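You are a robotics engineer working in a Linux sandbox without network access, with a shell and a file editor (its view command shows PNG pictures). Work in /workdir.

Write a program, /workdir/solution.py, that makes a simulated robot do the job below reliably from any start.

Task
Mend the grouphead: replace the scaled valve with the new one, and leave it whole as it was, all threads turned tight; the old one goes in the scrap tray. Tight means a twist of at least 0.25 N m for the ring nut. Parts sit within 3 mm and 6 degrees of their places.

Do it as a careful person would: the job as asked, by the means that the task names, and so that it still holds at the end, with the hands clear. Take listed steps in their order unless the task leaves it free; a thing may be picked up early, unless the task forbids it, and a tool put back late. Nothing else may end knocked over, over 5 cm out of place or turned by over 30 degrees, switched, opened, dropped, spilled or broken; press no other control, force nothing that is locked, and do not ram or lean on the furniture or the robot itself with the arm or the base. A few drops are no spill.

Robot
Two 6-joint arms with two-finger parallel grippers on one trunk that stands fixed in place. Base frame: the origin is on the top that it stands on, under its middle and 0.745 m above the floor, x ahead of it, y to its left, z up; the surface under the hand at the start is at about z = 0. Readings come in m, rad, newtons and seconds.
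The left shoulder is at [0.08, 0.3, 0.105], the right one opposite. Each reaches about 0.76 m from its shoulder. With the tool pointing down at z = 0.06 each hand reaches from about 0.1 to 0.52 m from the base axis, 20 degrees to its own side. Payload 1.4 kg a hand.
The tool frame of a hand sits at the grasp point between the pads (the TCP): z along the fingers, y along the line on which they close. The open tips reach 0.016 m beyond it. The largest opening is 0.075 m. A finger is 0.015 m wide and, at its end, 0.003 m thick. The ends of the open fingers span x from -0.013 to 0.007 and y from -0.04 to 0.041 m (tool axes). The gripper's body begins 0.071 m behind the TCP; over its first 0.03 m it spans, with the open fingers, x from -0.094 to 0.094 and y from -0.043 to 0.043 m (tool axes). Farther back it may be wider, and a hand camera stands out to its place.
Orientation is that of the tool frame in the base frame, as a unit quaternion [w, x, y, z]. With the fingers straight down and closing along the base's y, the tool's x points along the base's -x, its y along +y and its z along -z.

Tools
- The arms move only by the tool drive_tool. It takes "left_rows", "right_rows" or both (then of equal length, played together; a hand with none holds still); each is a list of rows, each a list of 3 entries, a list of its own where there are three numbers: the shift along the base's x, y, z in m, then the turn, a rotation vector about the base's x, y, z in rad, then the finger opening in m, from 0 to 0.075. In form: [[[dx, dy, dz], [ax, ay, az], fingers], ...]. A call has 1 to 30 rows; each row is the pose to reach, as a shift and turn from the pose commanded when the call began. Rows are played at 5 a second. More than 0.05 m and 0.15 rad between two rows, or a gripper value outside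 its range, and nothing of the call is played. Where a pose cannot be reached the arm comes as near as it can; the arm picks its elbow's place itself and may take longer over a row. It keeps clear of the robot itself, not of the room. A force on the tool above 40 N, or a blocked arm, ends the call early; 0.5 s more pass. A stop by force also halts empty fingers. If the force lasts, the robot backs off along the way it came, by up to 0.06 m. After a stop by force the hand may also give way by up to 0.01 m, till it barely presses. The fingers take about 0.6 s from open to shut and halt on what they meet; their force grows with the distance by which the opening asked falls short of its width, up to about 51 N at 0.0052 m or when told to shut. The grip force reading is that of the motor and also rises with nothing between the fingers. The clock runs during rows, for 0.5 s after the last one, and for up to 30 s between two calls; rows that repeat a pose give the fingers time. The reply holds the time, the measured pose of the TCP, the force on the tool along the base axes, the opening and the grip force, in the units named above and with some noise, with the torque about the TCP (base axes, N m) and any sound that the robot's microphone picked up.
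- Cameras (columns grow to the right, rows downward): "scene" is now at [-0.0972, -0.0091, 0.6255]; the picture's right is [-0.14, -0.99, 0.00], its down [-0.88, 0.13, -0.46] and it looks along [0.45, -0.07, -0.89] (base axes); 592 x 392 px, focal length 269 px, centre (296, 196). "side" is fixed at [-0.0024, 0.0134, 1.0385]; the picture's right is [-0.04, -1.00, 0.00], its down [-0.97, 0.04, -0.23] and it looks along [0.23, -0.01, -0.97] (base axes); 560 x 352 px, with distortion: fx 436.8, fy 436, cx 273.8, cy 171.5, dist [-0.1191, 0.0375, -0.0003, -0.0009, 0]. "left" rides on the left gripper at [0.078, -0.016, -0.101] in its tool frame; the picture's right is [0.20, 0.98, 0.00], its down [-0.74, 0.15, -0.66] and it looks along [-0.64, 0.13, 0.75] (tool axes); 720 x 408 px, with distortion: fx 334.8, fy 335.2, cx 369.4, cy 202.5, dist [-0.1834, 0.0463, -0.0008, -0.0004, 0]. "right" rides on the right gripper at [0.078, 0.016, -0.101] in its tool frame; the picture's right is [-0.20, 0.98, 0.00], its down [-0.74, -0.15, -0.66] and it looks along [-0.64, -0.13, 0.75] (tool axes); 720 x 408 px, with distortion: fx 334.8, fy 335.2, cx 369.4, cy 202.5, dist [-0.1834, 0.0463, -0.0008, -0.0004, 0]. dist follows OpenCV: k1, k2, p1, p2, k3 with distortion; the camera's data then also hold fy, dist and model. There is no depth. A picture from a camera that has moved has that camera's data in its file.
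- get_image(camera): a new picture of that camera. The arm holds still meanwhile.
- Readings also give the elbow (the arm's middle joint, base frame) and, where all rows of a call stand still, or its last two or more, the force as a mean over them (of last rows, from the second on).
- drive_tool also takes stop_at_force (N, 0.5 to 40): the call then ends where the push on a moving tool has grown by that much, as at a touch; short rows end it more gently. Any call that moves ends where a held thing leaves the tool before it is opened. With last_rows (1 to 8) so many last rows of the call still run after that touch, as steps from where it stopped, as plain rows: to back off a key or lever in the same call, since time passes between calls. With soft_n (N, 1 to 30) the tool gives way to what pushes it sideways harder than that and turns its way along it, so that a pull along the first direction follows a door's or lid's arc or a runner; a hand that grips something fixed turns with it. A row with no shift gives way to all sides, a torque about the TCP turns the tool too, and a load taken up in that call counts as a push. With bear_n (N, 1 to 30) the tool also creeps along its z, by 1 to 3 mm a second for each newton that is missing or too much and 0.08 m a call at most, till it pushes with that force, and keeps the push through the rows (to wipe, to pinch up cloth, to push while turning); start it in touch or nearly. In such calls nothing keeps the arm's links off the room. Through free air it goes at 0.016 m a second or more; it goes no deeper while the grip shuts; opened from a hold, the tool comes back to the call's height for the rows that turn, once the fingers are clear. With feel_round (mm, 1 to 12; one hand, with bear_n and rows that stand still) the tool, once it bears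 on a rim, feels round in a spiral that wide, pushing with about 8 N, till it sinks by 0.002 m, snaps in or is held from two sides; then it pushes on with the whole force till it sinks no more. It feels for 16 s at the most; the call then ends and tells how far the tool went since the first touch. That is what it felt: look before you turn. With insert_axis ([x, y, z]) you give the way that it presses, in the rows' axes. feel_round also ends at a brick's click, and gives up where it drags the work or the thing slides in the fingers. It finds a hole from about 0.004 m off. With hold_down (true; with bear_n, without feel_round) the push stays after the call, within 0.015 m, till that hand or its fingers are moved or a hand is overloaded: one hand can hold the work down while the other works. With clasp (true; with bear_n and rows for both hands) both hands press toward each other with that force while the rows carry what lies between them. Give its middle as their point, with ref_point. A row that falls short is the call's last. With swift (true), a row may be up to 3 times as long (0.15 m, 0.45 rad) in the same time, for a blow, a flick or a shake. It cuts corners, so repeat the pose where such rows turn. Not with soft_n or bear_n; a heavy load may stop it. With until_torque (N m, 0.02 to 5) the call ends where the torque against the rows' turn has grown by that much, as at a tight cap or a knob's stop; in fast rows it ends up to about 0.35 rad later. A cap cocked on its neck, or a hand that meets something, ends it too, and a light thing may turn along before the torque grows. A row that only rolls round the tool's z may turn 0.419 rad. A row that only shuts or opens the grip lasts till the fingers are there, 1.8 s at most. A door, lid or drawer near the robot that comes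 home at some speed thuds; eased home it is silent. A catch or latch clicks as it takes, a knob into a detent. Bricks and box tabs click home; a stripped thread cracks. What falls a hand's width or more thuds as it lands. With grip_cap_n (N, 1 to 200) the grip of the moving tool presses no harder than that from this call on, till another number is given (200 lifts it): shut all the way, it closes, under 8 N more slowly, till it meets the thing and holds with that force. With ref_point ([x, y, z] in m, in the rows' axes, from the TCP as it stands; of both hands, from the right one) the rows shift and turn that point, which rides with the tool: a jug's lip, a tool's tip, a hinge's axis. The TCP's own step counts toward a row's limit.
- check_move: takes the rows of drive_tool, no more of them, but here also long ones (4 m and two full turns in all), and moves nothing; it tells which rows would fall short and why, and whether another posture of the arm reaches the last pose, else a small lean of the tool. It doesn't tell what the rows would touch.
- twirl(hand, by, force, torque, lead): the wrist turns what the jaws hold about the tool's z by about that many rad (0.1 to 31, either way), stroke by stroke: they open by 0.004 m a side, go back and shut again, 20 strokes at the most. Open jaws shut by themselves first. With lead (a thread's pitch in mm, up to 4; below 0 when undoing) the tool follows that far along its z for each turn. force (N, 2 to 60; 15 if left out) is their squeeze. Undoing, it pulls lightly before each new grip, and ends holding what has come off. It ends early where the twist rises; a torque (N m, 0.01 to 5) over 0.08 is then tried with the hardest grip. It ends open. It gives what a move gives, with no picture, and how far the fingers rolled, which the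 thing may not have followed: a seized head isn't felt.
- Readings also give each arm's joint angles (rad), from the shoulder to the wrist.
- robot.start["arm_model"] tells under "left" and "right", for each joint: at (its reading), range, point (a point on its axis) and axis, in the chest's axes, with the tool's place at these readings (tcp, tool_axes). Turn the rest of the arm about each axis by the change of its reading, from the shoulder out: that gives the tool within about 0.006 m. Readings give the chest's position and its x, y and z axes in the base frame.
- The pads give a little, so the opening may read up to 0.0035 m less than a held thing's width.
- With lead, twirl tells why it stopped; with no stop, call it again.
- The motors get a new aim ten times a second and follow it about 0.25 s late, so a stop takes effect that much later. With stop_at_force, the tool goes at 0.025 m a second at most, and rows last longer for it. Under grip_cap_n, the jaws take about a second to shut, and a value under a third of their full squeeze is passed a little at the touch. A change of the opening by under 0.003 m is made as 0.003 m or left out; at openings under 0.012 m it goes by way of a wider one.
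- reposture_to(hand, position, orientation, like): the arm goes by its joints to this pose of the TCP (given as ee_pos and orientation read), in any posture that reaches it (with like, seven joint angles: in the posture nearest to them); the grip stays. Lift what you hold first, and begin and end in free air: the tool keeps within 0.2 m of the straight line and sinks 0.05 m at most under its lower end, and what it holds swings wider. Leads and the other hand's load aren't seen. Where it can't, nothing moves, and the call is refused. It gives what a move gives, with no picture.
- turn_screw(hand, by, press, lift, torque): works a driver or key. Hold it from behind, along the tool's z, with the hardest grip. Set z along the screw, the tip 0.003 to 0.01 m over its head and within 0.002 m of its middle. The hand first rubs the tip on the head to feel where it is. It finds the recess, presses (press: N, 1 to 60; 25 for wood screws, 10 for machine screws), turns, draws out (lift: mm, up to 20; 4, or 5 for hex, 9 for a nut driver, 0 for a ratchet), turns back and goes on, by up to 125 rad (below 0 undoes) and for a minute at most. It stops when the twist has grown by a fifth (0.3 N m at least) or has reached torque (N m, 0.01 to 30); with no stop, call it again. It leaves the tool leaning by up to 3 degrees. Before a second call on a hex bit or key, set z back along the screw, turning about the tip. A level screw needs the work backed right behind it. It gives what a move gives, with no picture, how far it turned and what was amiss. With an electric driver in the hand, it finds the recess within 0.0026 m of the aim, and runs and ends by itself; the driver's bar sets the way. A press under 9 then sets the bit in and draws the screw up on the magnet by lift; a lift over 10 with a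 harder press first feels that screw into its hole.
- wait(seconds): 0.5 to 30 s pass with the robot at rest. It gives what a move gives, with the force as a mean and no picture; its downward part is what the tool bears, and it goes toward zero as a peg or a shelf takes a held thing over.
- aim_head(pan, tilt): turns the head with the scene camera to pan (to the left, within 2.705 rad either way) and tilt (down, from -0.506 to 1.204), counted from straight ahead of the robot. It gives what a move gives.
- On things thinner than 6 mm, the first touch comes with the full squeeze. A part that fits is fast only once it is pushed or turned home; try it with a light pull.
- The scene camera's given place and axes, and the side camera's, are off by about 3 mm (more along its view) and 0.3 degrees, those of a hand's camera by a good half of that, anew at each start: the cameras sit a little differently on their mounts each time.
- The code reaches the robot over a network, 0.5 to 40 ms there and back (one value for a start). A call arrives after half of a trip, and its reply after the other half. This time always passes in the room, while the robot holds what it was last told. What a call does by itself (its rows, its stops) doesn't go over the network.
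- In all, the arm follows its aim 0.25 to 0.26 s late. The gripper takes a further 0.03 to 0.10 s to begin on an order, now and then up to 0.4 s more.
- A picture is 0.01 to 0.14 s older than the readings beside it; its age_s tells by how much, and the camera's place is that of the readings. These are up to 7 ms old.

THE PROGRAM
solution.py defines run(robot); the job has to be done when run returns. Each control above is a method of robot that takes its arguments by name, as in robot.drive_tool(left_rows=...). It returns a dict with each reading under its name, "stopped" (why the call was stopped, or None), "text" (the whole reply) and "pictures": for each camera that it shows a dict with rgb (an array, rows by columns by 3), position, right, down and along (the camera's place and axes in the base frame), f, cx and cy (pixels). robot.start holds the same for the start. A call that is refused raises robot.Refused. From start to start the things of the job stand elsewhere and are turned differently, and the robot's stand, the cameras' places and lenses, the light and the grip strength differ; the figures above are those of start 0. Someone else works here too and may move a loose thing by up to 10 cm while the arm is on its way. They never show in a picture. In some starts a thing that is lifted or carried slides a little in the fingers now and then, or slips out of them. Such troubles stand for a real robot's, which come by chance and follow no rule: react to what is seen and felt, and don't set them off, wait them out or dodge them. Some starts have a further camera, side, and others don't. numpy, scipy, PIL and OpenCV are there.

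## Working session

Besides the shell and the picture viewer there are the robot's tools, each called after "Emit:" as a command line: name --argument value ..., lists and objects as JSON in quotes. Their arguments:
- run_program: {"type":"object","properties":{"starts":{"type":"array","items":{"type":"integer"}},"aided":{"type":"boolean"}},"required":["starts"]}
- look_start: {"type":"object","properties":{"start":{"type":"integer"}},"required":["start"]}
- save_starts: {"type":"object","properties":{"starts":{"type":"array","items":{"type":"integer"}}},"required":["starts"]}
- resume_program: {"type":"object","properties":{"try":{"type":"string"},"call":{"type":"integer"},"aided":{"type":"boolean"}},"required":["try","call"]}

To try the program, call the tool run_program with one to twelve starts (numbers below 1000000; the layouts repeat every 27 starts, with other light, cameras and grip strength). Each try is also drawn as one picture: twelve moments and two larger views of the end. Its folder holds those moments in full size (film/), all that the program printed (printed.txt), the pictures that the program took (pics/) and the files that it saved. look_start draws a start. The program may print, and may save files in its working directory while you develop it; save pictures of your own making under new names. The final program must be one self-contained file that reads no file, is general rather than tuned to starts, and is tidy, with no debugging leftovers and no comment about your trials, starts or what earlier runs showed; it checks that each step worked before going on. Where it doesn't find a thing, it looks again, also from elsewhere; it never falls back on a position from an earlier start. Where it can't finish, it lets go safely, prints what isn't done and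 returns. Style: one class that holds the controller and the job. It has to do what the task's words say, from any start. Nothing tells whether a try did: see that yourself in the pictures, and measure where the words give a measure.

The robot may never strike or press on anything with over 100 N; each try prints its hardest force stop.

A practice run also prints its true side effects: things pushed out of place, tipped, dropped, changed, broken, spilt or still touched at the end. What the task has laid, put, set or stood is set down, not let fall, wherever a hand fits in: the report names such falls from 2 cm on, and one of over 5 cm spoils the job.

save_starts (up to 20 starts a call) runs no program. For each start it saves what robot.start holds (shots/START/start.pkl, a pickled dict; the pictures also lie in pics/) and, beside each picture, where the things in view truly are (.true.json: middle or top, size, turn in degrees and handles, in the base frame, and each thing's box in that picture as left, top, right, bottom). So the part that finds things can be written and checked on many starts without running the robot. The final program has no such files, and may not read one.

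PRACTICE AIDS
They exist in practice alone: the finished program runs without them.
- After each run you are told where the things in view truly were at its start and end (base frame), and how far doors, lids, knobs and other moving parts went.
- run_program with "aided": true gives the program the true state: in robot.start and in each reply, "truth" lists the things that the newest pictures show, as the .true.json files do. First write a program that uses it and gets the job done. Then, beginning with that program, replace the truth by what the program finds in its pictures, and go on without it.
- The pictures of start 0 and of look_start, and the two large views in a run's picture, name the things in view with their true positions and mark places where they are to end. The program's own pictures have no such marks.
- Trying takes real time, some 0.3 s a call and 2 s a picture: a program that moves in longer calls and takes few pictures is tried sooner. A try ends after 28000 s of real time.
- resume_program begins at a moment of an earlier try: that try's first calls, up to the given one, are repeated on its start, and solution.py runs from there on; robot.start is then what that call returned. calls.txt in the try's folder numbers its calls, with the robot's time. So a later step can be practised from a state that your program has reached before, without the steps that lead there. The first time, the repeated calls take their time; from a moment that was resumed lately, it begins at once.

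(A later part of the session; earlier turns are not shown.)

View /workdir/tmp/m0.png

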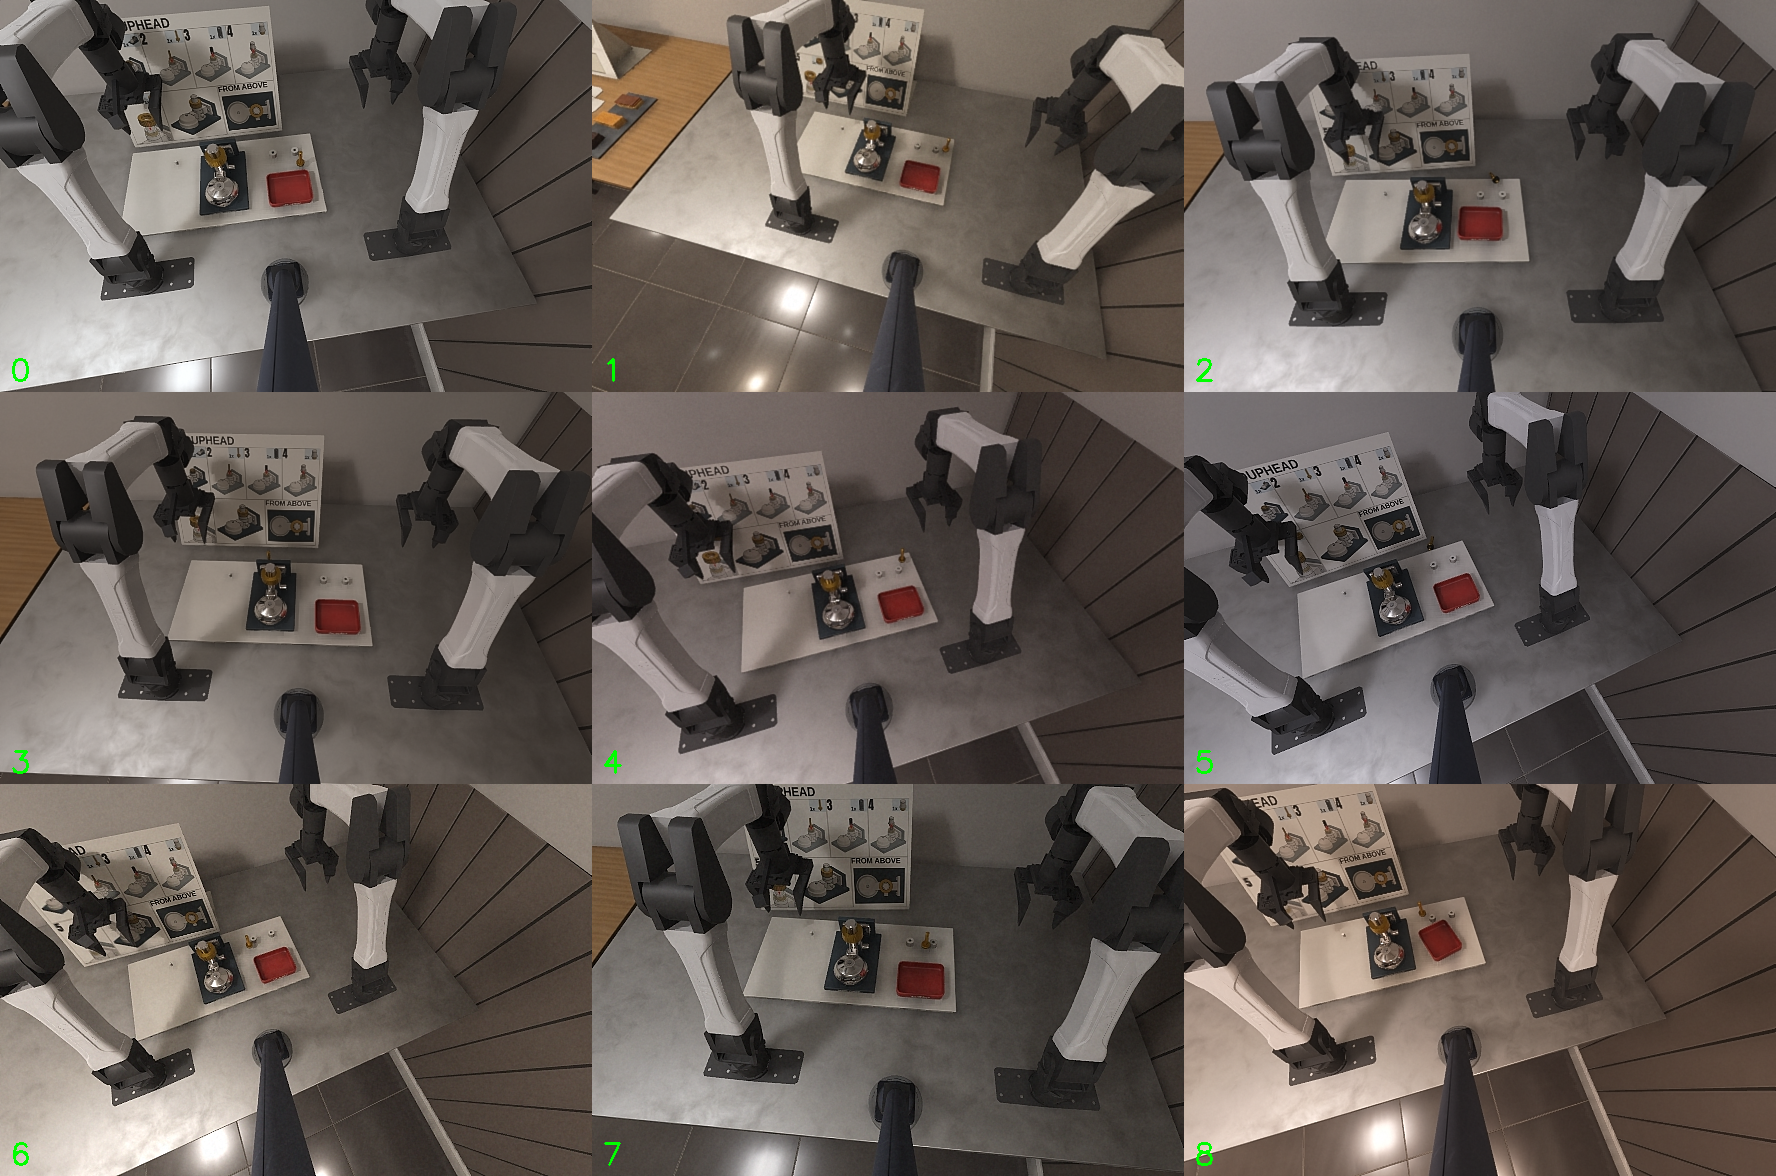

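View /workdir/tmp/m2.png

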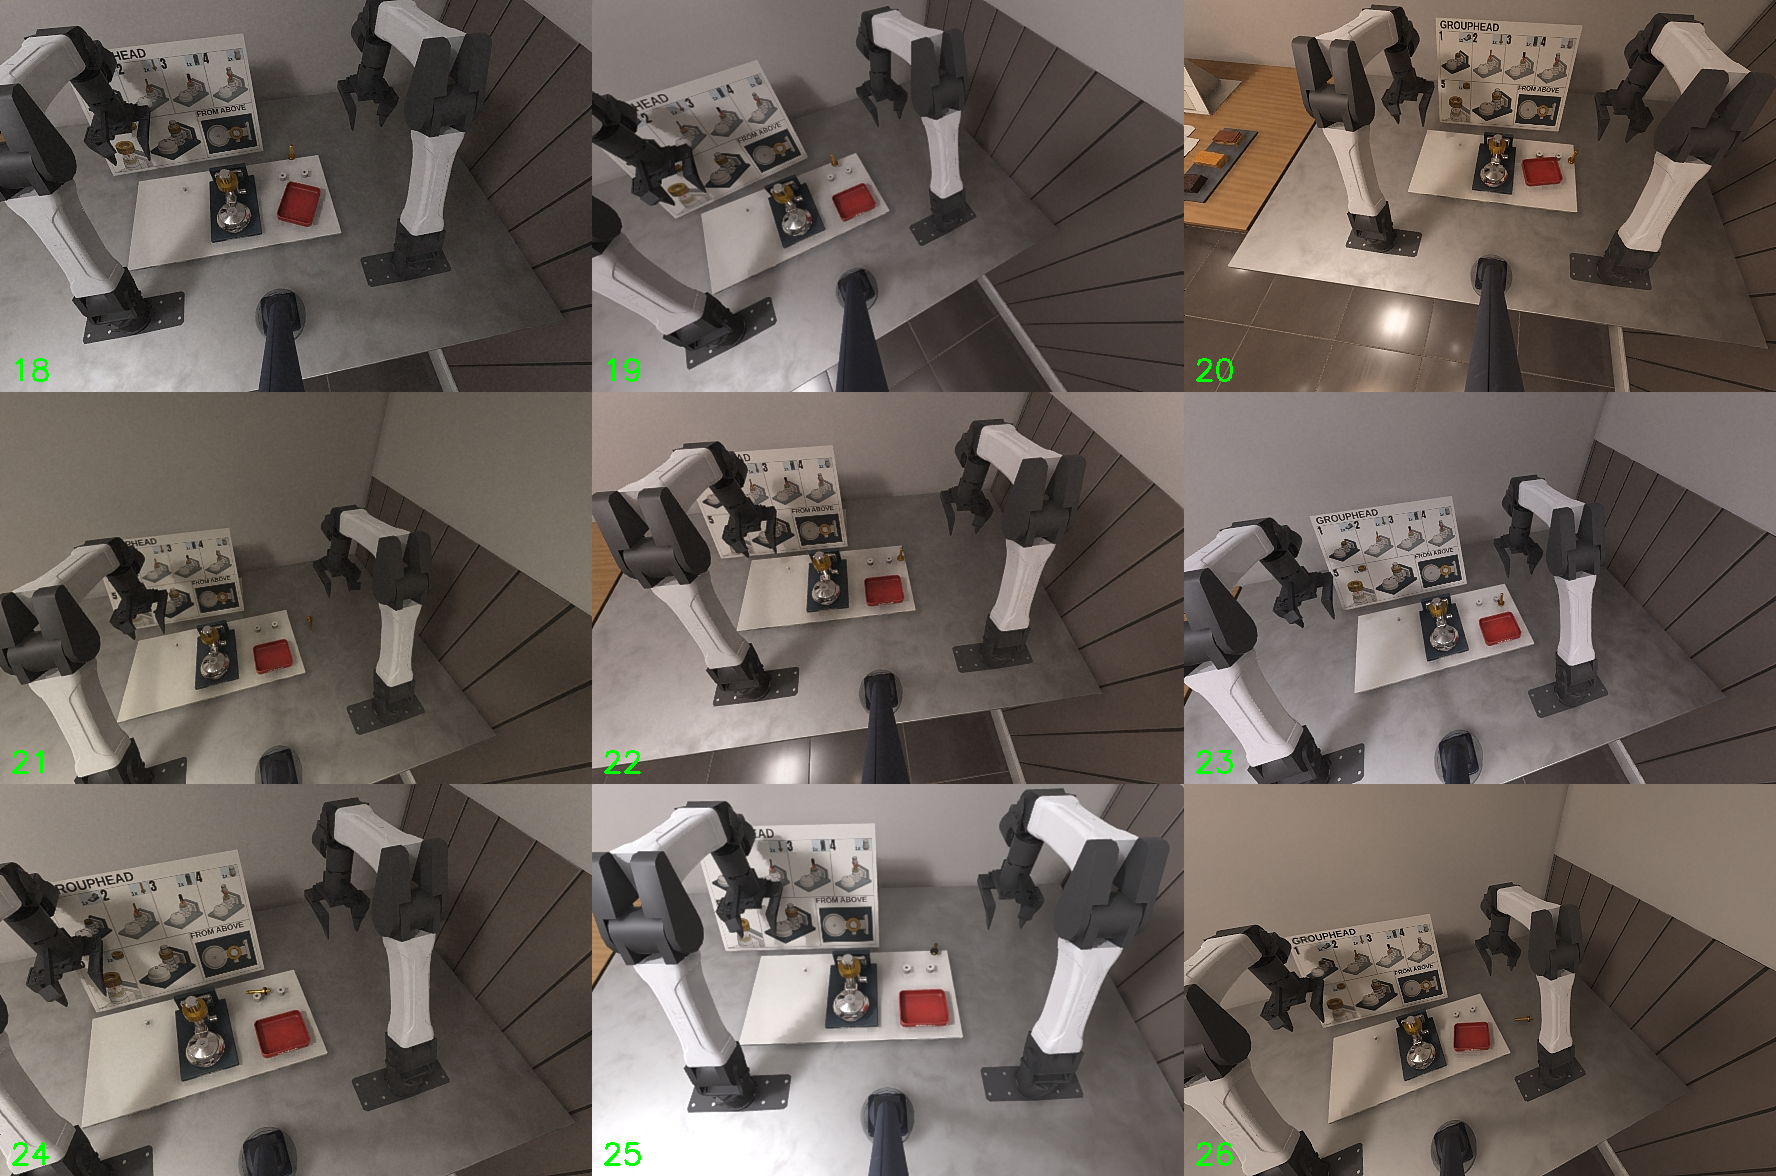

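```bash
cd /workdir; cat > dev.py <<'EOF'
import numpy as np, pickle, os
from scipy.spatial.transform import Rotation as Rot
def q2R(q): return Rot.from_quat([q[1],q[2],q[3],q[0]]).as_matrix()
DOWN=np.diag([-1.,1,-1])
def Rz(a): return Rot.from_rotvec([0,0,a]).as_matrix()
def Ry(a): return Rot.from_rotvec([0,a,0]).as_matrix()
def Rx(a): return Rot.from_rotvec([a,0,0]).as_matrix()
class Dev:
    def __init__(s,robot):
        s.r=robot; s.last=robot.start; s.log=[]
        s.cmd={h:[np.array(s.last[h+'_ee_pos']),q2R(s.last[h+'_orientation'])] for h in('left','right')}
        s.op={h:s.last[h+'_opening'] for h in('left','right')}
    def call(s,name,**k):
        r=getattr(s.r,name)(**k); 
        if 'left_ee_pos' in r: s.last=r
        s.log.append((name,k,r)); return r
    def pose(s,h): return np.array(s.last[h+'_ee_pos']),q2R(s.last[h+'_orientation'])
    def move(s,h,p=None,R=None,op=None,step=0.03,hold=1,**k):
        p0,R0=s.cmd[h]
        p=p0 if p is None else np.array(p,float); R=R0 if R is None else R
        if op is not None: s.op[h]=op
        d=p-p0; rv=Rot.from_matrix(R@R0.T).as_rotvec()
        n=max(1,int(np.ceil(max(np.linalg.norm(d)/step,np.linalg.norm(rv)/0.13))))
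        rows=[[list(d*i/n),list(rv*i/n),min(s.op[h],0.075)] for i in range(1,n+1)]
        rows+= [rows[-1]]*hold
        r=s.call('drive_tool',**{h+'_rows':rows[:30]},**k)
        s.cmd[h]=[p,R]
        return r
    def show(s,h,tag=''):
        p,R=s.pose(h);L=s.last
        print(tag,h,'t',L['clock'],'p',p,'err',np.round((p-s.cmd[h][0])*1000,1),'rot',np.round(np.degrees(Rot.from_matrix(R@s.cmd[h][1].T).as_rotvec()),1),'F',L[h+'_ft_force'],'T',L[h+'_ft_torque'],'op',L[h+'_opening'],L[h+'_gripper_force'],'q',L[h+'_joint angles'],L['stopped'])
    def save(s,name='log.pkl'):
        pickle.dump(s.log,open(name,'wb'))
EOF
cat > solution.py <<'EOF'
import sys,os
sys.path.insert(0,'/workdir')
print(os.getcwd(), os.listdir('.'))
from dev import *
def run(robot):
    d=Dev(robot)
    print(robot.start.get('truth'))
    print([m for m in dir(robot) if not m.startswith('_')])
    r=d.move('left',[0.30,0.30,0.22],DOWN); print(r['text']); print(list(r), list(r['pictures'])); d.show('left')
    r=d.move('left',[0.28,0.14,0.22],DOWN); d.show('left')
    r=d.call('get_image',camera='left'); print(r['text']); print(list(r)); print(r.get('truth'))
    r=d.move('left',[0.30,0.125,0.16],DOWN); d.show('left')
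    r=d.call('get_image',camera='left')
    r=d.move('left',[0.33,0.16,0.22],Ry(-0.6)@DOWN); d.show('left')
    r=d.call('get_image',camera='left')
    r=d.move('left',[0.28,0.30,0.15],DOWN); d.show('left')
    r=d.call('get_image',camera='left')
    r=d.move('right',[0.30,-0.2,0.2],DOWN); d.show('right')
    r=d.move('right',[0.28,-0.07,0.1],DOWN); d.show('right')
    r=d.call('get_image',camera='right')
    r=d.move('right',[0.28,0.0,0.12],Rz(1.3)@DOWN); d.show('right')
    r=d.call('get_image',camera='right')
    r=d.call('get_image',camera='scene')
    d.save()
EOF
```

```text
(no output)
```

Emit:
run_program --starts '[0]' --aided true

```text
start 0: the program ran to its end; ended at 14 s after 15 calls; force stops 0; side effects: none; picture: runs/003_start0/film.png
truly, at the start (base frame, m): new valve middle [0.301, -0.079, 0.043], turned -7.0 degrees; valve cover middle [0.3, 0.125, 0.108], turned -90.0 degrees; ring nut middle [0.3, 0.125, 0.096], turned -90.0 degrees; scrap tray top [0.23, -0.04, 0.016], turned 90.0 degrees; grouphead leaflet middle [0.532, 0.165, 0.133], turned -90.0 degrees; spare grouphead middle [0.278, 0.125, 0.055], turned -90.0 degrees; white parts board middle [0.285, 0.125, 0.014], turned -90.0 degrees; scrap tray middle [0.23, -0.04, 0.023], turned -90.0 degrees
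truly, at the end (base frame, m): new valve middle [0.301, -0.079, 0.043], turned -7.0 degrees; valve cover middle [0.3, 0.125, 0.108], turned -90.0 degrees; ring nut middle [0.3, 0.125, 0.096], turned -90.0 degrees; scrap tray top [0.23, -0.04, 0.016], turned 90.0 degrees; scrap tray middle [0.23, -0.04, 0.023], turned -90.0 degrees; spare grouphead middle [0.278, 0.125, 0.055], turned -90.0 degrees; white parts board middle [0.285, 0.125, 0.014], turned -90.0 degrees; grouphead leaflet middle [0.532, 0.165, 0.133], turned -90.0 degrees
e
 left t 2.8 p [0.3271 0.1737 0.1725] err [ 47.1  33.7 -47.5] rot [-1.3 -0.5 -0.2] F [-2.1, 1.2, -0.9] T [-0.04, -0.05, -0.05] op 0.0749 0.0 q [0.379, 0.251, 0.0, 1.351, 1.525, 1.555, 0.375] None
taken
['stopped', 'text', 'taken', 'truth', 'pictures']
[{'name': 'new valve', 'centre': [0.301, -0.079, 0.043], 'size': [0.022, 0.022, 0.062], 'yaw': -7.0, 'tilt': 0, 'foot_top_z': [0.012, 0.074]}, {'name': 'valve cover', 'centre': [0.3, 0.125, 0.108], 'size': [0.035, 0.035, 0.046], 'yaw': -90.0, 'tilt': 0, 'foot_top_z': [0.085, 0.131]}, {'name': 'ring nut', 'centre': [0.3, 0.125, 0.096], 'size': [0.048, 0.048, 0.019], 'yaw': -90.0, 'tilt': 0, 'foot_top_z': [0.087, 0.106]}, {'name': 'scrap tray', 'top': [0.23, -0.04, 0.016], 'size': [0.1, 0.08], 'yaw': 90.0}, {'name': 'spare grouphead', 'centre': [0.278, 0.125, 0.055], 'size': [0.12, 0.175, 0.085], 'yaw': -90.0, 'tilt': 0, 'foot_top_z': [0.012, 0.097]}, {'name': 'white parts board', 'centre': [0.285, 0.125, 0.014], 'size': [0.5, 0.25, 0.027], 'yaw': -90.0, 'tilt': 0, 'foot_top_z': [0.0, 0.027]}, {'name': 'grouphead leaflet', 'centre': [0.532, 0.165, 0.133], 'size': [0.42, 0.193, 0.265], 'yaw': -90.0, 'tilt': 0, 'foot_top_z': [0.0, 0.265]}, {'name': 'scrap tray', 'centre': [0.23, -0.04, 0.023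], 'size': [0.11, 0.09, 0.022], 'yaw': -90.0, 'tilt': 0, 'foot_top_z': [0.012, 0.034]}]
 left t 4.1 p [0.3472 0.1584 0.1167] err [ 47.2  33.4 -43.3] rot [-1.1 -0.2 -0.1] F [-1.8, 0.8, 0.1] T [-0.01, 0.09, 0.01] op 0.0749 0.1 q [0.398, 0.33, 0.0, 1.473, 1.33, 1.555, 0.396] None
 left t 5.9 p [0.3773 0.1908 0.17  ] err [ 47.3  30.8 -50. ] rot [-0.8  0.6 -0.1] F [0.5, -0.4, 0.6] T [-0.04, 0.04, 0.01] op 0.0749 0.1 q [0.389, -0.105, 0.0, 1.806, 0.881, 1.773, 0.333] None
 left t 7.8 p [0.3253 0.3318 0.1002] err [ 45.3  31.8 -49.8] rot [ 0.  -0.8  0.3] F [-2.2, -0.1, -1.2] T [0.01, -0.01, 0.07] op 0.0749 0.1 q [-0.103, 0.14, 0.0, 1.772, 1.216, 1.569, -0.099] None
 right t 9.4 p [ 0.3363 -0.2302  0.1701] err [ 36.3 -30.2 -29.9] rot [0.6 0.1 0.3] F [3.6, 0.6, 2.0] T [0.01, 0.0, 0.01] op 0.0749 0.1 q [0.211, 0.23, 0.0, 1.389, 1.522, 1.56, 0.204] None
 right t 11.3 p [ 0.3115 -0.0983  0.0781] err [ 31.5 -28.3 -21.9] rot [1.3 0.  0.3] F [-0.5, -0.3, 1.1] T [0.06, 0.05, 0.02] op 0.0749 0.1 q [0.592, 0.33, 0.0, 1.625, 1.175, 1.553, 0.586] None
 right t 14.1 p [ 0.3108 -0.032   0.094 ] err [ 30.8 -32.  -26. ] rot [ 0.8  0.1 -0.7] F [-2.4, -3.6, -0.8] T [0.03, 0.0, -0.03] op 0.0749 0.2 q [0.864, 0.525, 0.0, 1.281, 1.326, 1.56, -0.424] None
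```

```bash
cd /workdir; ls -R runs/003_start0 | head -60; cut -c1-1500 runs/003_start0/printed.txt | head -60; cat runs/003_start0/calls.txt | cut -c1-300
```

```text
runs/003_start0:
calls.txt
film
film.png
log.pkl
pics
printed.txt
solution.py

runs/003_start0/film:
00_0s.png
01_0s.png
02_6s.png
03_6s.png
04_6s.png
05_11s.png
06_11s.png
07_14s.png
08_14s.png
09_14s.png
10_14s.png
11_14s.png

runs/003_start0/pics:
000_left.json
000_left.png
000_right.json
000_right.png
000_scene.json
000_scene.png
000_side.json
000_side.png
003_left.json
003_left.png
005_left.json
005_left.png
008_left.json
008_left.png
010_left.json
010_left.png
014_right.json
014_right.png
016_right.json
016_right.png
017_scene.json
017_scene.png
/workdir/runs/003_start0 ['.link', 'solution.py', 'printed.txt', 'pics']
[{'name': 'new valve', 'centre': [0.301, -0.079, 0.043], 'size': [0.022, 0.022, 0.062], 'yaw': -7.0, 'tilt': 0, 'foot_top_z': [0.012, 0.074]}, {'name': 'valve cover', 'centre': [0.3, 0.125, 0.108], 'size': [0.035, 0.035, 0.046], 'yaw': -90.0, 'tilt': 0, 'foot_top_z': [0.085, 0.131]}, {'name': 'ring nut', 'centre': [0.3, 0.125, 0.096], 'size': [0.048, 0.048, 0.019], 'yaw': -90.0, 'tilt': 0, 'foot_top_z': [0.087, 0.106]}, {'name': 'scrap tray', 'top': [0.23, -0.04, 0.016], 'size': [0.1, 0.08], 'yaw': 90.0}, {'name': 'grouphead leaflet', 'centre': [0.532, 0.165, 0.133], 'size': [0.42, 0.193, 0.265], 'yaw': -90.0, 'tilt': 0, 'foot_top_z': [0.0, 0.265]}, {'name': 'spare grouphead', 'centre': [0.278, 0.125, 0.055], 'size': [0.12, 0.175, 0.085], 'yaw': -90.0, 'tilt': 0, 'foot_top_z': [0.012, 0.097]}, {'name': 'white parts board', 'centre': [0.285, 0.125, 0.014], 'size': [0.5, 0.25, 0.027], 'yaw': -90.0, 'tilt': 0, 'foot_top_z': [0.0, 0.027]}, {'name': 'scrap tray', 'centre': [0.23, -0.04, 0.023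], 'size': [0.11, 0.09, 0.022], 'yaw': -90.0, 'tilt': 0, 'foot_top_z': [0.012, 0.034]}]
['Refused', 'start']
clock: 1.2
left_ee_pos: [0.3488, 0.2964, 0.1694]
left_orientation: [0.002, -0.003, 1.0, -0.005]
left_ft_force: [3.0, -1.3, 1.9]
left_ft_torque: [-0.04, -0.06, 0.04]
left_opening: 0.0749
left_gripper_force: 0.1
left_joint angles: [0.005, 0.246, 0.0, 1.37, 1.52, 1.56, 0.01]
left_elbow: [0.1441, 0.3003, 0.361]
left hand out of reach, approached as far as the arm can: row 3 (row 3: joint 4 at its end (1 is at the shoulder); short by 0.007 m and 0.0 rad)
right_ee_pos: [0.3981, -0.295, 0.1209]
right_orientation: [-0.011, 0.003, 1.0, 0.004]
right_ft_force: [-0.4, 0.2, 0.5]
right_ft_torque: [-0.02, 0.0, -0.01]
right_opening: 0.0749
right_gripper_force: 0.1
right_joint angles: [0.007, 0.454, 0.0, 1.286, 1.422, 1.56, 0.012]
right_elbow: [0.1959, -0.2992, 0.342]
left joints allow a turn about the tool's z of: [2.094, -2.094]
chest position: [0.0001, -0.0001, 0.1049]
chest axes: [[1.0, 0.0, 0.0], [0.0, 1.0, 0.0], [0.0, 0.0, 1.0]]
head pan, tilt: [-0.143, 1.094]
['stopped', 'text', 'clock', 'left_ee_pos', 'left_orientation', 'left_ft_force', 'left_ft_torque', 'left_opening', 'left_gripper_force', 'left_joint angles', 'left_elbow', 'left hand out of reach, approached as far as the arm can', 'right_ee_pos', 'right_orientation', 'right_ft_force', 'right_ft_torque', 'right_opening', 'right_gripper_force', 'right_joint angles', 'right_elbow', "left joints allow a turn about the tool's z of", 'chest position', 'chest axes', 'head pan, tilt', 'truth', 'pictures'] []
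 left t 1.2 p [0.3488 0.2964 0.1694] err [ 48.8  -3.6 -50.6] rot [-0.6 -0.2  0.3] F [3.0, -1.3, 1.9] T [-0.04, -0.06, 0.04] op 0.0749 0.1 q [0.005, 0.246, 0.0, 1.37, 1.52, 1.56, 0.01] None
 left t 2.8 p [0.3271 0.1737 0.1725] err [ 47.1  33.7 -47.5] rot [-1.3 -0.5 -0.2] F [-2.1, 1.2, -0.9] T [-0.04, -0.05, -0.05] op 0.0749 0.0 q [0.379, 0.251, 0.0, 1.351, 1.525, 1.555, 0.375] None
taken
['stopped', 'text', 'taken', 'truth', 'pictures']
[{'name': 'new valve', 'centre': [0.301, -0.079, 0.043], 'size': [0.022, 0.022, 0.062], 'yaw': -7.0, 'tilt': 0, 'foot_top_z': [0.012, 0.074]}, {'name': 'valve cover', 'centre': [0.3, 0.125, 0.108], 'size': [0.035, 0.035, 0.046], 'yaw': -90.0, 'tilt': 0, 'foot_top_z': [0.085, 0.131]}, {'name': 'ring nut', 'centre': [0.3, 0.125, 0.096], 'size': [0.048, 0.048, 0.019], 'yaw': -90.0, 'tilt': 0, 'foot_top_z': [0.087, 0.106]}, {'name': 'scrap tray', 'top': [0.23, -0.04, 0.016], 'size': [0.1, 0.08], 'yaw': 90.0}, {'name': 'spare grouphead', 'centre': [0.278, 0.125, 0.055], 'size': [0.12, 0.175, 0.085], 'yaw': -90.0, 'tilt': 0, 'foot_top_z': [0.012, 0.097]}, {'name': 'white parts board', 'centre': [0.285, 0.125, 0.014], 'size': [0.5, 0.25, 0.027], 'yaw': -90.0, 'tilt': 0, 'foot_top_z': [0.0, 0.027]}, {'name': 'grouphead leaflet', 'centre': [0.532, 0.165, 0.133], 'size': [0.42, 0.193, 0.265], 'yaw': -90.0, 'tilt': 0, 'foot_top_z': [0.0, 0.265]}, {'name': 'scrap tray', 'centre': [0.23, -0.04, 0.023], 'size': [0.11, 0.09, 0.022], 'yaw': -90.0, 'tilt': 0, 'foot_top_z': [0.012, 0.034]}]
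 left t 4.1 p [0.3472 0.1584 0.1167] err [ 47.2  33.4 -43.3] rot [-1.1 -0.2 -0.1] F [-1.8, 0.8, 0.1] T [-0.01, 0.09, 0.01] op 0.0749 0.1 q [0.398, 0.33, 0.0, 1.473, 1.33, 1.555, 0.396] None
 left t 5.9 p [0.3773 0.1908 0.17  ] err [ 47.3  30.8 -50. ] rot [-0.8  0.6 -0.1] F [0.5, -0.4, 0.6] T [-0.04, 0.04, 0.01] op 0.0749 0.1 q [0.389, -0.105, 0.0, 1.806, 0.881, 1.773, 0.333] None
 left t 7.8 p [0.3253 0.3318 0.1002] err [ 45.3  31.8 -49.8] rot [ 0.  -0.8  0.3] F [-2.2, -0.1, -1.2] T [0.01, -0.01, 0.07] op 0.0749 0.1 q [-0.103, 0.14, 0.0, 1.772, 1.216, 1.569, -0.099] None
 right t 9.4 p [ 0.3363 -0.2302  0.1701] err [ 36.3 -30.2 -29.9] rot [0.6 0.1 0.3] F [3.6, 0.6, 2.0] T [0.01, 0.0, 0.01] op 0.0749 0.1 q [0.211, 0.23, 0.0, 1.389, 1.522, 1.56, 0.204] None
 right t 11.3 p [ 0.3115 -0.0983  0.0781] err [ 31.5 -28.3 -21.9] rot [1.3 0.  0.3] F [-0.5, -0.3, 1.1] T [0.06, 0.05, 0.02] op 0.0749 0.1 q [0.592, 0.33, 0.0, 1.625, 1.175, 1.553, 0.586] None
 right t 14.1 p [ 0.3108 -0.032   0.094 ] err [ 30.8 -32.  -26. ] rot [ 0.8  0.1 -0.7] F [-2.4, -3.6, -0.8] T [0.03, 0.0, -0.03] op 0.0749 0.2 q [0.864, 0.525, 0.0, 1.281, 1.326, 1.56, -0.424] None
1 1.2 s drive_tool
2 2.8 s drive_tool
3 2.8 s get_image
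4 4.1 s drive_tool
5 4.1 s get_image
6 5.9 s drive_tool
7 5.9 s get_image
8 7.8 s drive_tool
9 7.8 s get_image
10 9.4 s drive_tool
11 11.3 s drive_tool
12 11.3 s get_image
13 14.1 s drive_tool
14 14.1 s get_image
15 14.1 s get_image
```

View /workdir/runs/003_start0/film.png

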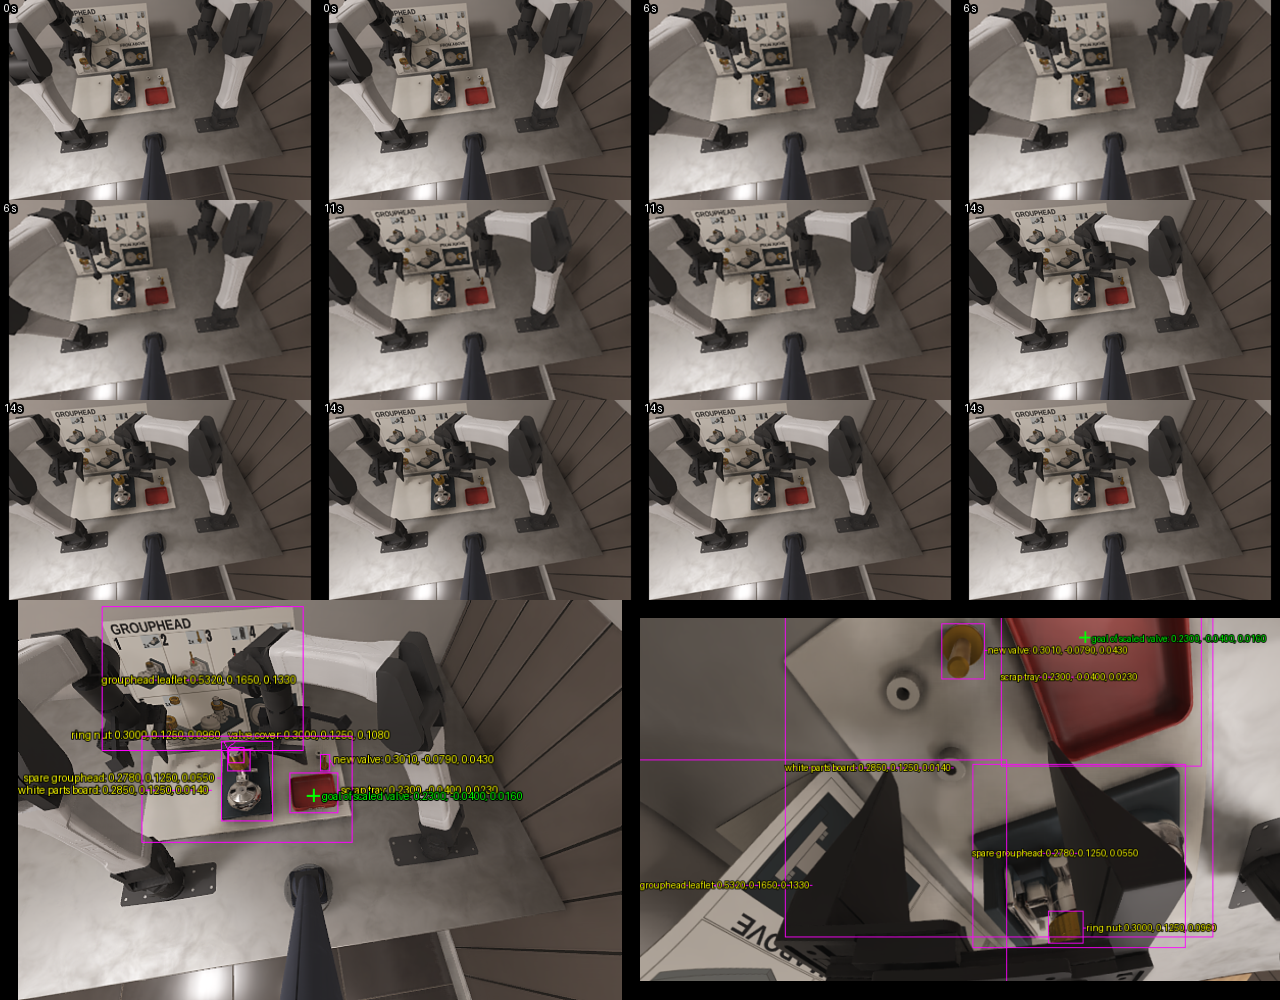

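```bash
cd /workdir; cat > mont.py <<'EOF'
import sys,cv2,numpy as np
# usage: mont.py out cols scale files...
out,cols,sc=sys.argv[1],int(sys.argv[2]),float(sys.argv[3])
ims=[]
for f in sys.argv[4:]:
    im=cv2.imread(f)
    im=cv2.resize(im,None,fx=sc,fy=sc,interpolation=cv2.INTER_CUBIC if sc>1 else cv2.INTER_AREA)
    cv2.putText(im,f.split('/')[-1][:-4],(5,18),0,0.55,(0,255,0),1); ims.append(im)
H=max(i.shape[0] for i in ims);W=max(i.shape[1] for i in ims)
rows=(len(ims)+cols-1)//cols
M=np.zeros((rows*H,cols*W,3),np.uint8)
for k,i in enumerate(ims): M[k//cols*H:k//cols*H+i.shape[0],k%cols*W:k%cols*W+i.shape[1]]=i
cv2.imwrite(out,M)
EOF
python3 mont.py tmp/a.png 2 1 runs/003_start0/pics/0{03,05,08,10}_left.png runs/003_start0/pics/01[46]_right.png
```

```text
(no output)
```

View /workdir/tmp/a.png

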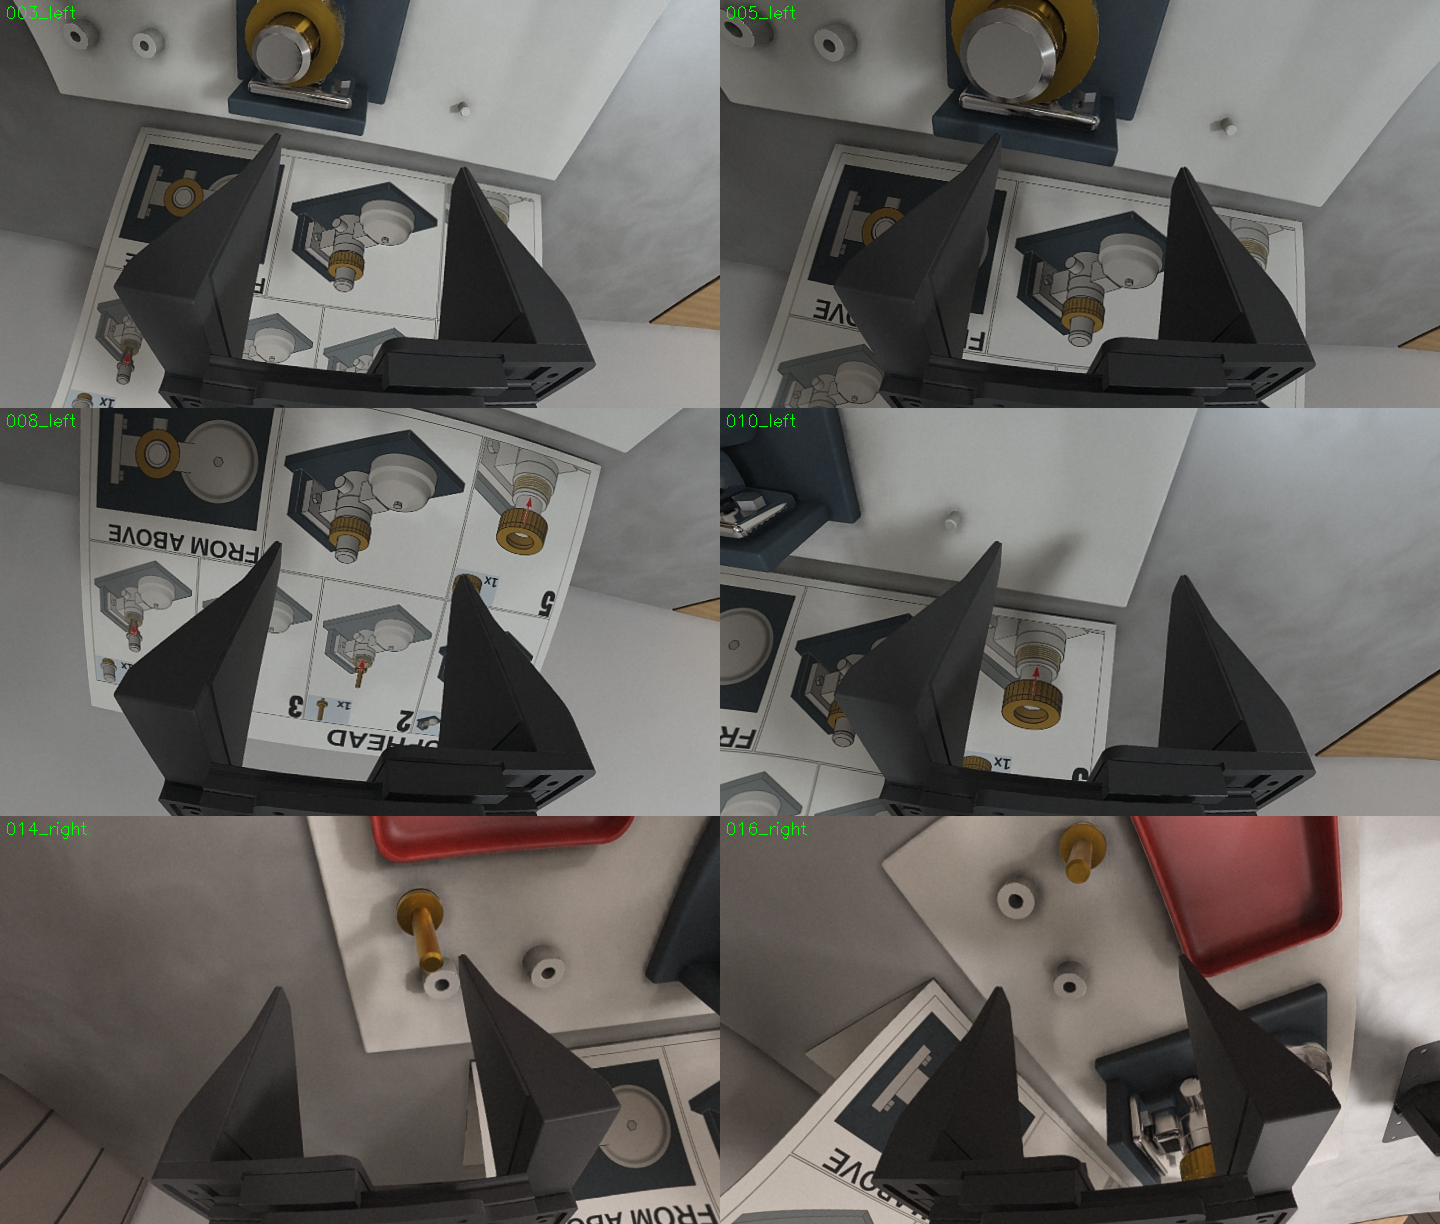

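```bash
cd /workdir; cat > kin.py <<'EOF'
import numpy as np,pickle
from scipy.spatial.transform import Rotation as Rot
class Kin:
    def __init__(s,start,h):
        m=start['arm_model'][h]; idx=[0,1,3,4,5,6]
        s.at=np.array(m['at'])[idx]; s.rng=np.array(m['range'])[idx]
        s.pt=np.array(m['point'])[idx]+start['chest position']; s.ax=np.array(m['axis'])[idx]
        s.ax/=np.linalg.norm(s.ax,axis=1)[:,None]
        s.tcp=np.array(m['tcp'])+start['chest position']; s.R=Rot.from_matrix(np.array(m['tool_axes']).T).as_matrix()
    def fk(s,q,jac=False):
        R=np.eye(3);t=np.zeros(3);P=[];A=[]
        for i in range(6):
            P.append(R@s.pt[i]+t);A.append(R@s.ax[i])
            Ri=Rot.from_rotvec(s.ax[i]*(q[i]-s.at[i])).as_matrix()
            t=t+R@(s.pt[i]-Ri@s.pt[i]);R=R@Ri
        p=R@s.tcp+t
        if jac:
            P=np.array(P);A=np.array(A)
            return p,R@s.R,np.vstack([np.cross(A,p-P).T,A.T]),P
        return p,R@s.R
    def ik(s,p,R,q0=None):
        q=s.at.copy() if q0 is None else np.array(q0,float)
        for _ in range(60):
            pp,RR,J,_=s.fk(q,True)
            e=np.r_[p-pp,Rot.from_matrix(R@RR.T).as_rotvec()]
            if np.abs(e).max()<1e-6: break
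            dq=np.linalg.solve(J.T@J+1e-5*np.eye(6),J.T@e)
            q+=dq*min(1,0.4/np.abs(dq).max())
        return q,np.abs(e).max()
    def margin(s,q): return np.minimum(q-s.rng[:,0],s.rng[:,1]-q)
EOF
python3 -c "
from kin import *
from dev import *
st=pickle.load(open('shots/0/start.pkl','rb'))
k=Kin(st,'left')
log=pickle.load(open('runs/003_start0/log.pkl','rb'))
for n,a,r in log:
    if n=='drive_tool':
        h='left' if 'left_rows' in a else 'right'
        kk=Kin(st,h)
        p,R=kk.fk(np.array(r[h+'_joint angles'])[[0,1,3,4,5,6]])
        print(h,np.round((p-r[h+'_ee_pos'])*1000,1),np.round(np.degrees(Rot.from_matrix(R@q2R(r[h+'_orientation']).T).as_rotvec()),2))
for r in np.arange(0.12,0.6,0.02):
    zm=None
    for z in np.arange(0.0,0.3,0.002):
        q,e=k.ik(np.array([0.06+r,0.3,z]),DOWN)
        if e<1e-4 and k.margin(q).min()>0: zm=z;qq=q
    print(round(r,2),zm,np.round(qq,2))
"

```

```text
left [ 0.4 -0.2 -0. ] [-0.05 -0.1  -0.06]
left [ 0.  -0.4 -0.1] [ 0.11  0.   -0.01]
left [-0.4 -0.4 -0.3] [ 0.12  0.12 -0.01]
left [ 0.1 -0.2 -0.1] [ 0.07 -0.06  0.03]
left [ 0.2 -0.4 -0.1] [-0.02  0.01 -0.12]
right [ 0.1  0.2 -0.2] [ 0.04 -0.02  0.05]
right [0.  0.1 0.1] [-0.05  0.01 -0.  ]
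right [-0.1  0.2 -0.2] [ 0.06 -0.03  0.05]
0.12 0.158 [-0.   -0.4   2.01  1.53  1.57 -0.  ]
0.14 0.166 [-0.   -0.32  1.93  1.53  1.57 -0.  ]
0.16 0.17200000000000001 [-0.   -0.24  1.85  1.53  1.57 -0.  ]
0.18 0.176 [-0.   -0.16  1.77  1.53  1.57 -0.  ]
0.2 0.178 [-0.   -0.09  1.7   1.53  1.57 -0.  ]
0.22 0.18 [-0.   -0.01  1.62  1.54  1.57 -0.  ]
0.24 0.178 [-0.    0.06  1.55  1.53  1.57 -0.  ]
0.26 0.176 [-0.    0.14  1.47  1.53  1.57 -0.  ]
0.28 0.17200000000000001 [-0.    0.22  1.4   1.53  1.57 -0.  ]
0.3 0.168 [-0.    0.3   1.31  1.53  1.57 -0.  ]
0.32 0.16 [-0.    0.37  1.24  1.53  1.57 -0.  ]
0.34 0.152 [-0.    0.46  1.15  1.53  1.57 -0.  ]
0.36 0.14 [-0.    0.54  1.07  1.53  1.57 -0.  ]
0.38 0.128 [-0.    0.64  0.97  1.53  1.57 -0.  ]
0.4 0.11 [-0.    0.73  0.88  1.53  1.57 -0.  ]
0.42 0.09 [-0.    0.84  0.78  1.53  1.57 -0.  ]
0.44 0.066 [-0.    0.96  0.65  1.53  1.57 -0.  ]
0.46 0.032 [-0.    1.11  0.5   1.53  1.57 -0.  ]
0.48 None [-0.    1.11  0.5   1.53  1.57 -0.  ]
0.5 None [-0.    1.11  0.5   1.53  1.57 -0.  ]
0.52 None [-0.    1.11  0.5   1.53  1.57 -0.  ]
0.54 None [-0.    1.11  0.5   1.53  1.57 -0.  ]
0.56 None [-0.    1.11  0.5   1.53  1.57 -0.  ]
0.58 None [-0.    1.11  0.5   1.53  1.57 -0.  ]
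```

```bash
cd /workdir; cat > dev.py <<'EOF'
import numpy as np, pickle, os
from scipy.spatial.transform import Rotation as Rot
from kin import Kin
def q2R(q): return Rot.from_quat([q[1],q[2],q[3],q[0]]).as_matrix()
DOWN=np.diag([-1.,1,-1])
def Rz(a): return Rot.from_rotvec([0,0,a]).as_matrix()
def Ry(a): return Rot.from_rotvec([0,a,0]).as_matrix()
def Rx(a): return Rot.from_rotvec([a,0,0]).as_matrix()
def rv(R): return Rot.from_matrix(R).as_rotvec()
IDX=[0,1,3,4,5,6]
def lean_R(h,p,lean,roll=0.,side=0.):
    sh=np.array([0.06,0.3 if h=='left' else -0.3]); az=np.arctan2(p[1]-sh[1],p[0]-sh[0])
    return Rz(az)@Ry(-lean)@Rx(side)@Rz(roll)@DOWN
class Dev:
    def __init__(s,robot):
        s.r=robot; s.last=robot.start; s.log=[('start',{},robot.start)]
        st=robot.start if 'arm_model' in robot.start else pickle.load(open('/workdir/shots/0/start.pkl','rb'))
        s.kin={h:Kin(st,h) for h in('left','right')}
        s.cmd={h:[np.array(s.last[h+'_ee_pos']),q2R(s.last[h+'_orientation'])] for h in('left','right')}
        s.op={h:s.last[h+'_opening'] for h in('left','right')}
    def call(s,name,**k):
        r=getattr(s.r,name)(**k); 
        if 'left_ee_pos' in r: s.last=r
        s.log.append((name,k,r)); return r
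    def pic(s,c): return s.call('get_image',camera=c)['pictures'][c]
    def pose(s,h): return np.array(s.last[h+'_ee_pos']),q2R(s.last[h+'_orientation'])
    def q(s,h): return np.array(s.last[h+'_joint angles'])[IDX]
    def sync(s,h): s.cmd[h]=list(s.pose(h))
    def ok(s,h,p,R):
        q,e=s.kin[h].ik(np.array(p),R,s.q(h)); return e<1e-4 and s.kin[h].margin(q).min()>0.015
    def play(s,h,poses,hold=1,**k):
        poses=poses+[poses[-1]]*hold
        for i in range(0,len(poses),30):
            p0,R0=s.cmd[h]; ch=poses[i:i+30]
            r=s.call('drive_tool',**{h+'_rows':[[list(p-p0),list(rv(R@R0.T)),min(s.op[h],0.075)] for p,R in ch]},**k)
            s.cmd[h]=list(ch[-1])
            if r['stopped'] or 'out of reach' in r['text']:
                print('!!',r['stopped'],[l for l in r['text'].split('\n') if 'reach' in l]); s.sync(h); break
        return r
    def move(s,h,p=None,R=None,op=None,step=0.03,hold=1,**k):
        p0,R0=s.cmd[h]
        p=p0 if p is None else np.array(p,float); R=R0 if R is None else R
        if op is not None: s.op[h]=op
        d=p-p0; w=rv(R@R0.T)
        n=max(1,int(np.ceil(max(np.linalg.norm(d)/step,np.linalg.norm(w)/0.13))))
        return s.play(h,[(p0+d*i/n,Rot.from_rotvec(w*i/n).as_matrix()@R0) for i in range(1,n+1)],hold,**k)
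    def jmove(s,h,p,R,op=None,hold=1,**k):
        K=s.kin[h]
        if op is not None: s.op[h]=op
        q0,_=K.ik(*s.cmd[h],s.q(h)); q1,e=K.ik(np.array(p,float),R,q0)
        if e>1e-4 or K.margin(q1).min()<0.015:
            print('unreachable',h,p,np.round(q1,2)); return None
        n=1
        while True:
            P=[K.fk(q0+(q1-q0)*i/n) for i in range(n+1)]
            if all(np.linalg.norm(a[0]-b[0])<0.03 and np.linalg.norm(rv(a[1]@b[1].T))<0.13 for a,b in zip(P,P[1:])): break
            n+=1
        return s.play(h,P[1:],hold,**k)
    def show(s,h,tag=''):
        p,R=s.pose(h);L=s.last
        print(tag,h,'t',L['clock'],'p',p,'err',np.round((p-s.cmd[h][0])*1000,1),'rot',np.round(np.degrees(Rot.from_matrix(R@s.cmd[h][1].T).as_rotvec()),1),'F',L[h+'_ft_force'],'T',L[h+'_ft_torque'],'op',L[h+'_opening'],L[h+'_gripper_force'],'q',L[h+'_joint angles'],L['stopped'])
    def extra(s):
        print('   ',[l for l in s.last['text'].split('\n') if not l.startswith(('left_','right_','chest','head','clock'))])
    def save(s,name='log.pkl'):
        pickle.dump(s.log,open(name,'wb'))
EOF
cat > solution.py <<'EOF'
import sys,os
sys.path.insert(0,'/workdir')
from dev import *
def run(robot):
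    d=Dev(robot)
    def go(h,p,lean,roll=0,side=0,pic=True,**k):
        if d.jmove(h,p,lean_R(h,p,lean,roll,side),**k) is None: return
        d.show(h)
        if pic: d.pic(h)
    go('left',[0.25,0.30,0.165],0.0)
    go('left',[0.20,0.2,0.17],0.0)
    go('left',[0.20,0.15,0.17],0.0,0.8)
    go('left',[0.27,0.14,0.165],0.0,0.0)
    go('left',[0.27,0.14,0.165],0.0,0.7)
    go('left',[0.29,0.14,0.16],0.0,-0.9)
    go('left',[0.30,0.125,0.16],0.0,1.9)
    go('left',[0.30,0.2,0.16],0.0,-0.9)
    go('left',[0.30,0.2,0.08],0.0,-0.9)
    go('left',[0.30,0.2,0.08],0.4,-0.9)
    go('left',[0.24,0.22,0.06],0.0,-0.5)
    go('left',[0.28,0.25,0.16],0.0,0.0,pic=False)
    go('left',[0.2,0.25,0.17],0.0,0.0,op=0.0)
    go('right',[0.3,-0.2,0.165],0.0)
    go('right',[0.25,-0.05,0.14],0.0)
    go('right',[0.25,-0.05,0.14],0.0,-0.9)
    go('right',[0.25,-0.05,0.14],0.0,0.6)
    go('right',[0.28,0.04,0.13],0.2,0.4)
    go('right',[0.28,0.04,0.07],0.2,0.4)
    go('right',[0.25,0.0,0.12],0.5,0.0)
    go('right',[0.25,-0.05,0.14],0.1,0.0,pic=False)
    go('right',[0.29,-0.09,0.1],0.0,0.0)
    go('right',[0.29,-0.09,0.1],0.0,-0.8,pic=False)
    go('right',[0.28,-0.13,0.1],0.0,0.0,pic=False)
    go('right',[0.28,-0.13,0.04],0.5,0.3)
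    go('right',[0.28,-0.13,0.14],0.3,0.0,pic=False)
    # look at the other hand
    go('right',[0.15,-0.05,0.16],0.5,0.0)
    go('left',[0.2,0.15,0.16],0.0,0.0,op=0.075,pic=False)
    d.pic('right');d.pic('scene')
    go('left',[0.2,0.15,0.16],0.0,1.2,op=0.075,pic=False)
    d.pic('right');d.pic('scene')
    go('left',[0.2,0.15,0.16],0.0,1.2,op=0.0,pic=False,hold=5)
    d.pic('right');d.pic('left')
    d.save()
EOF
```

```text
(no output)
```

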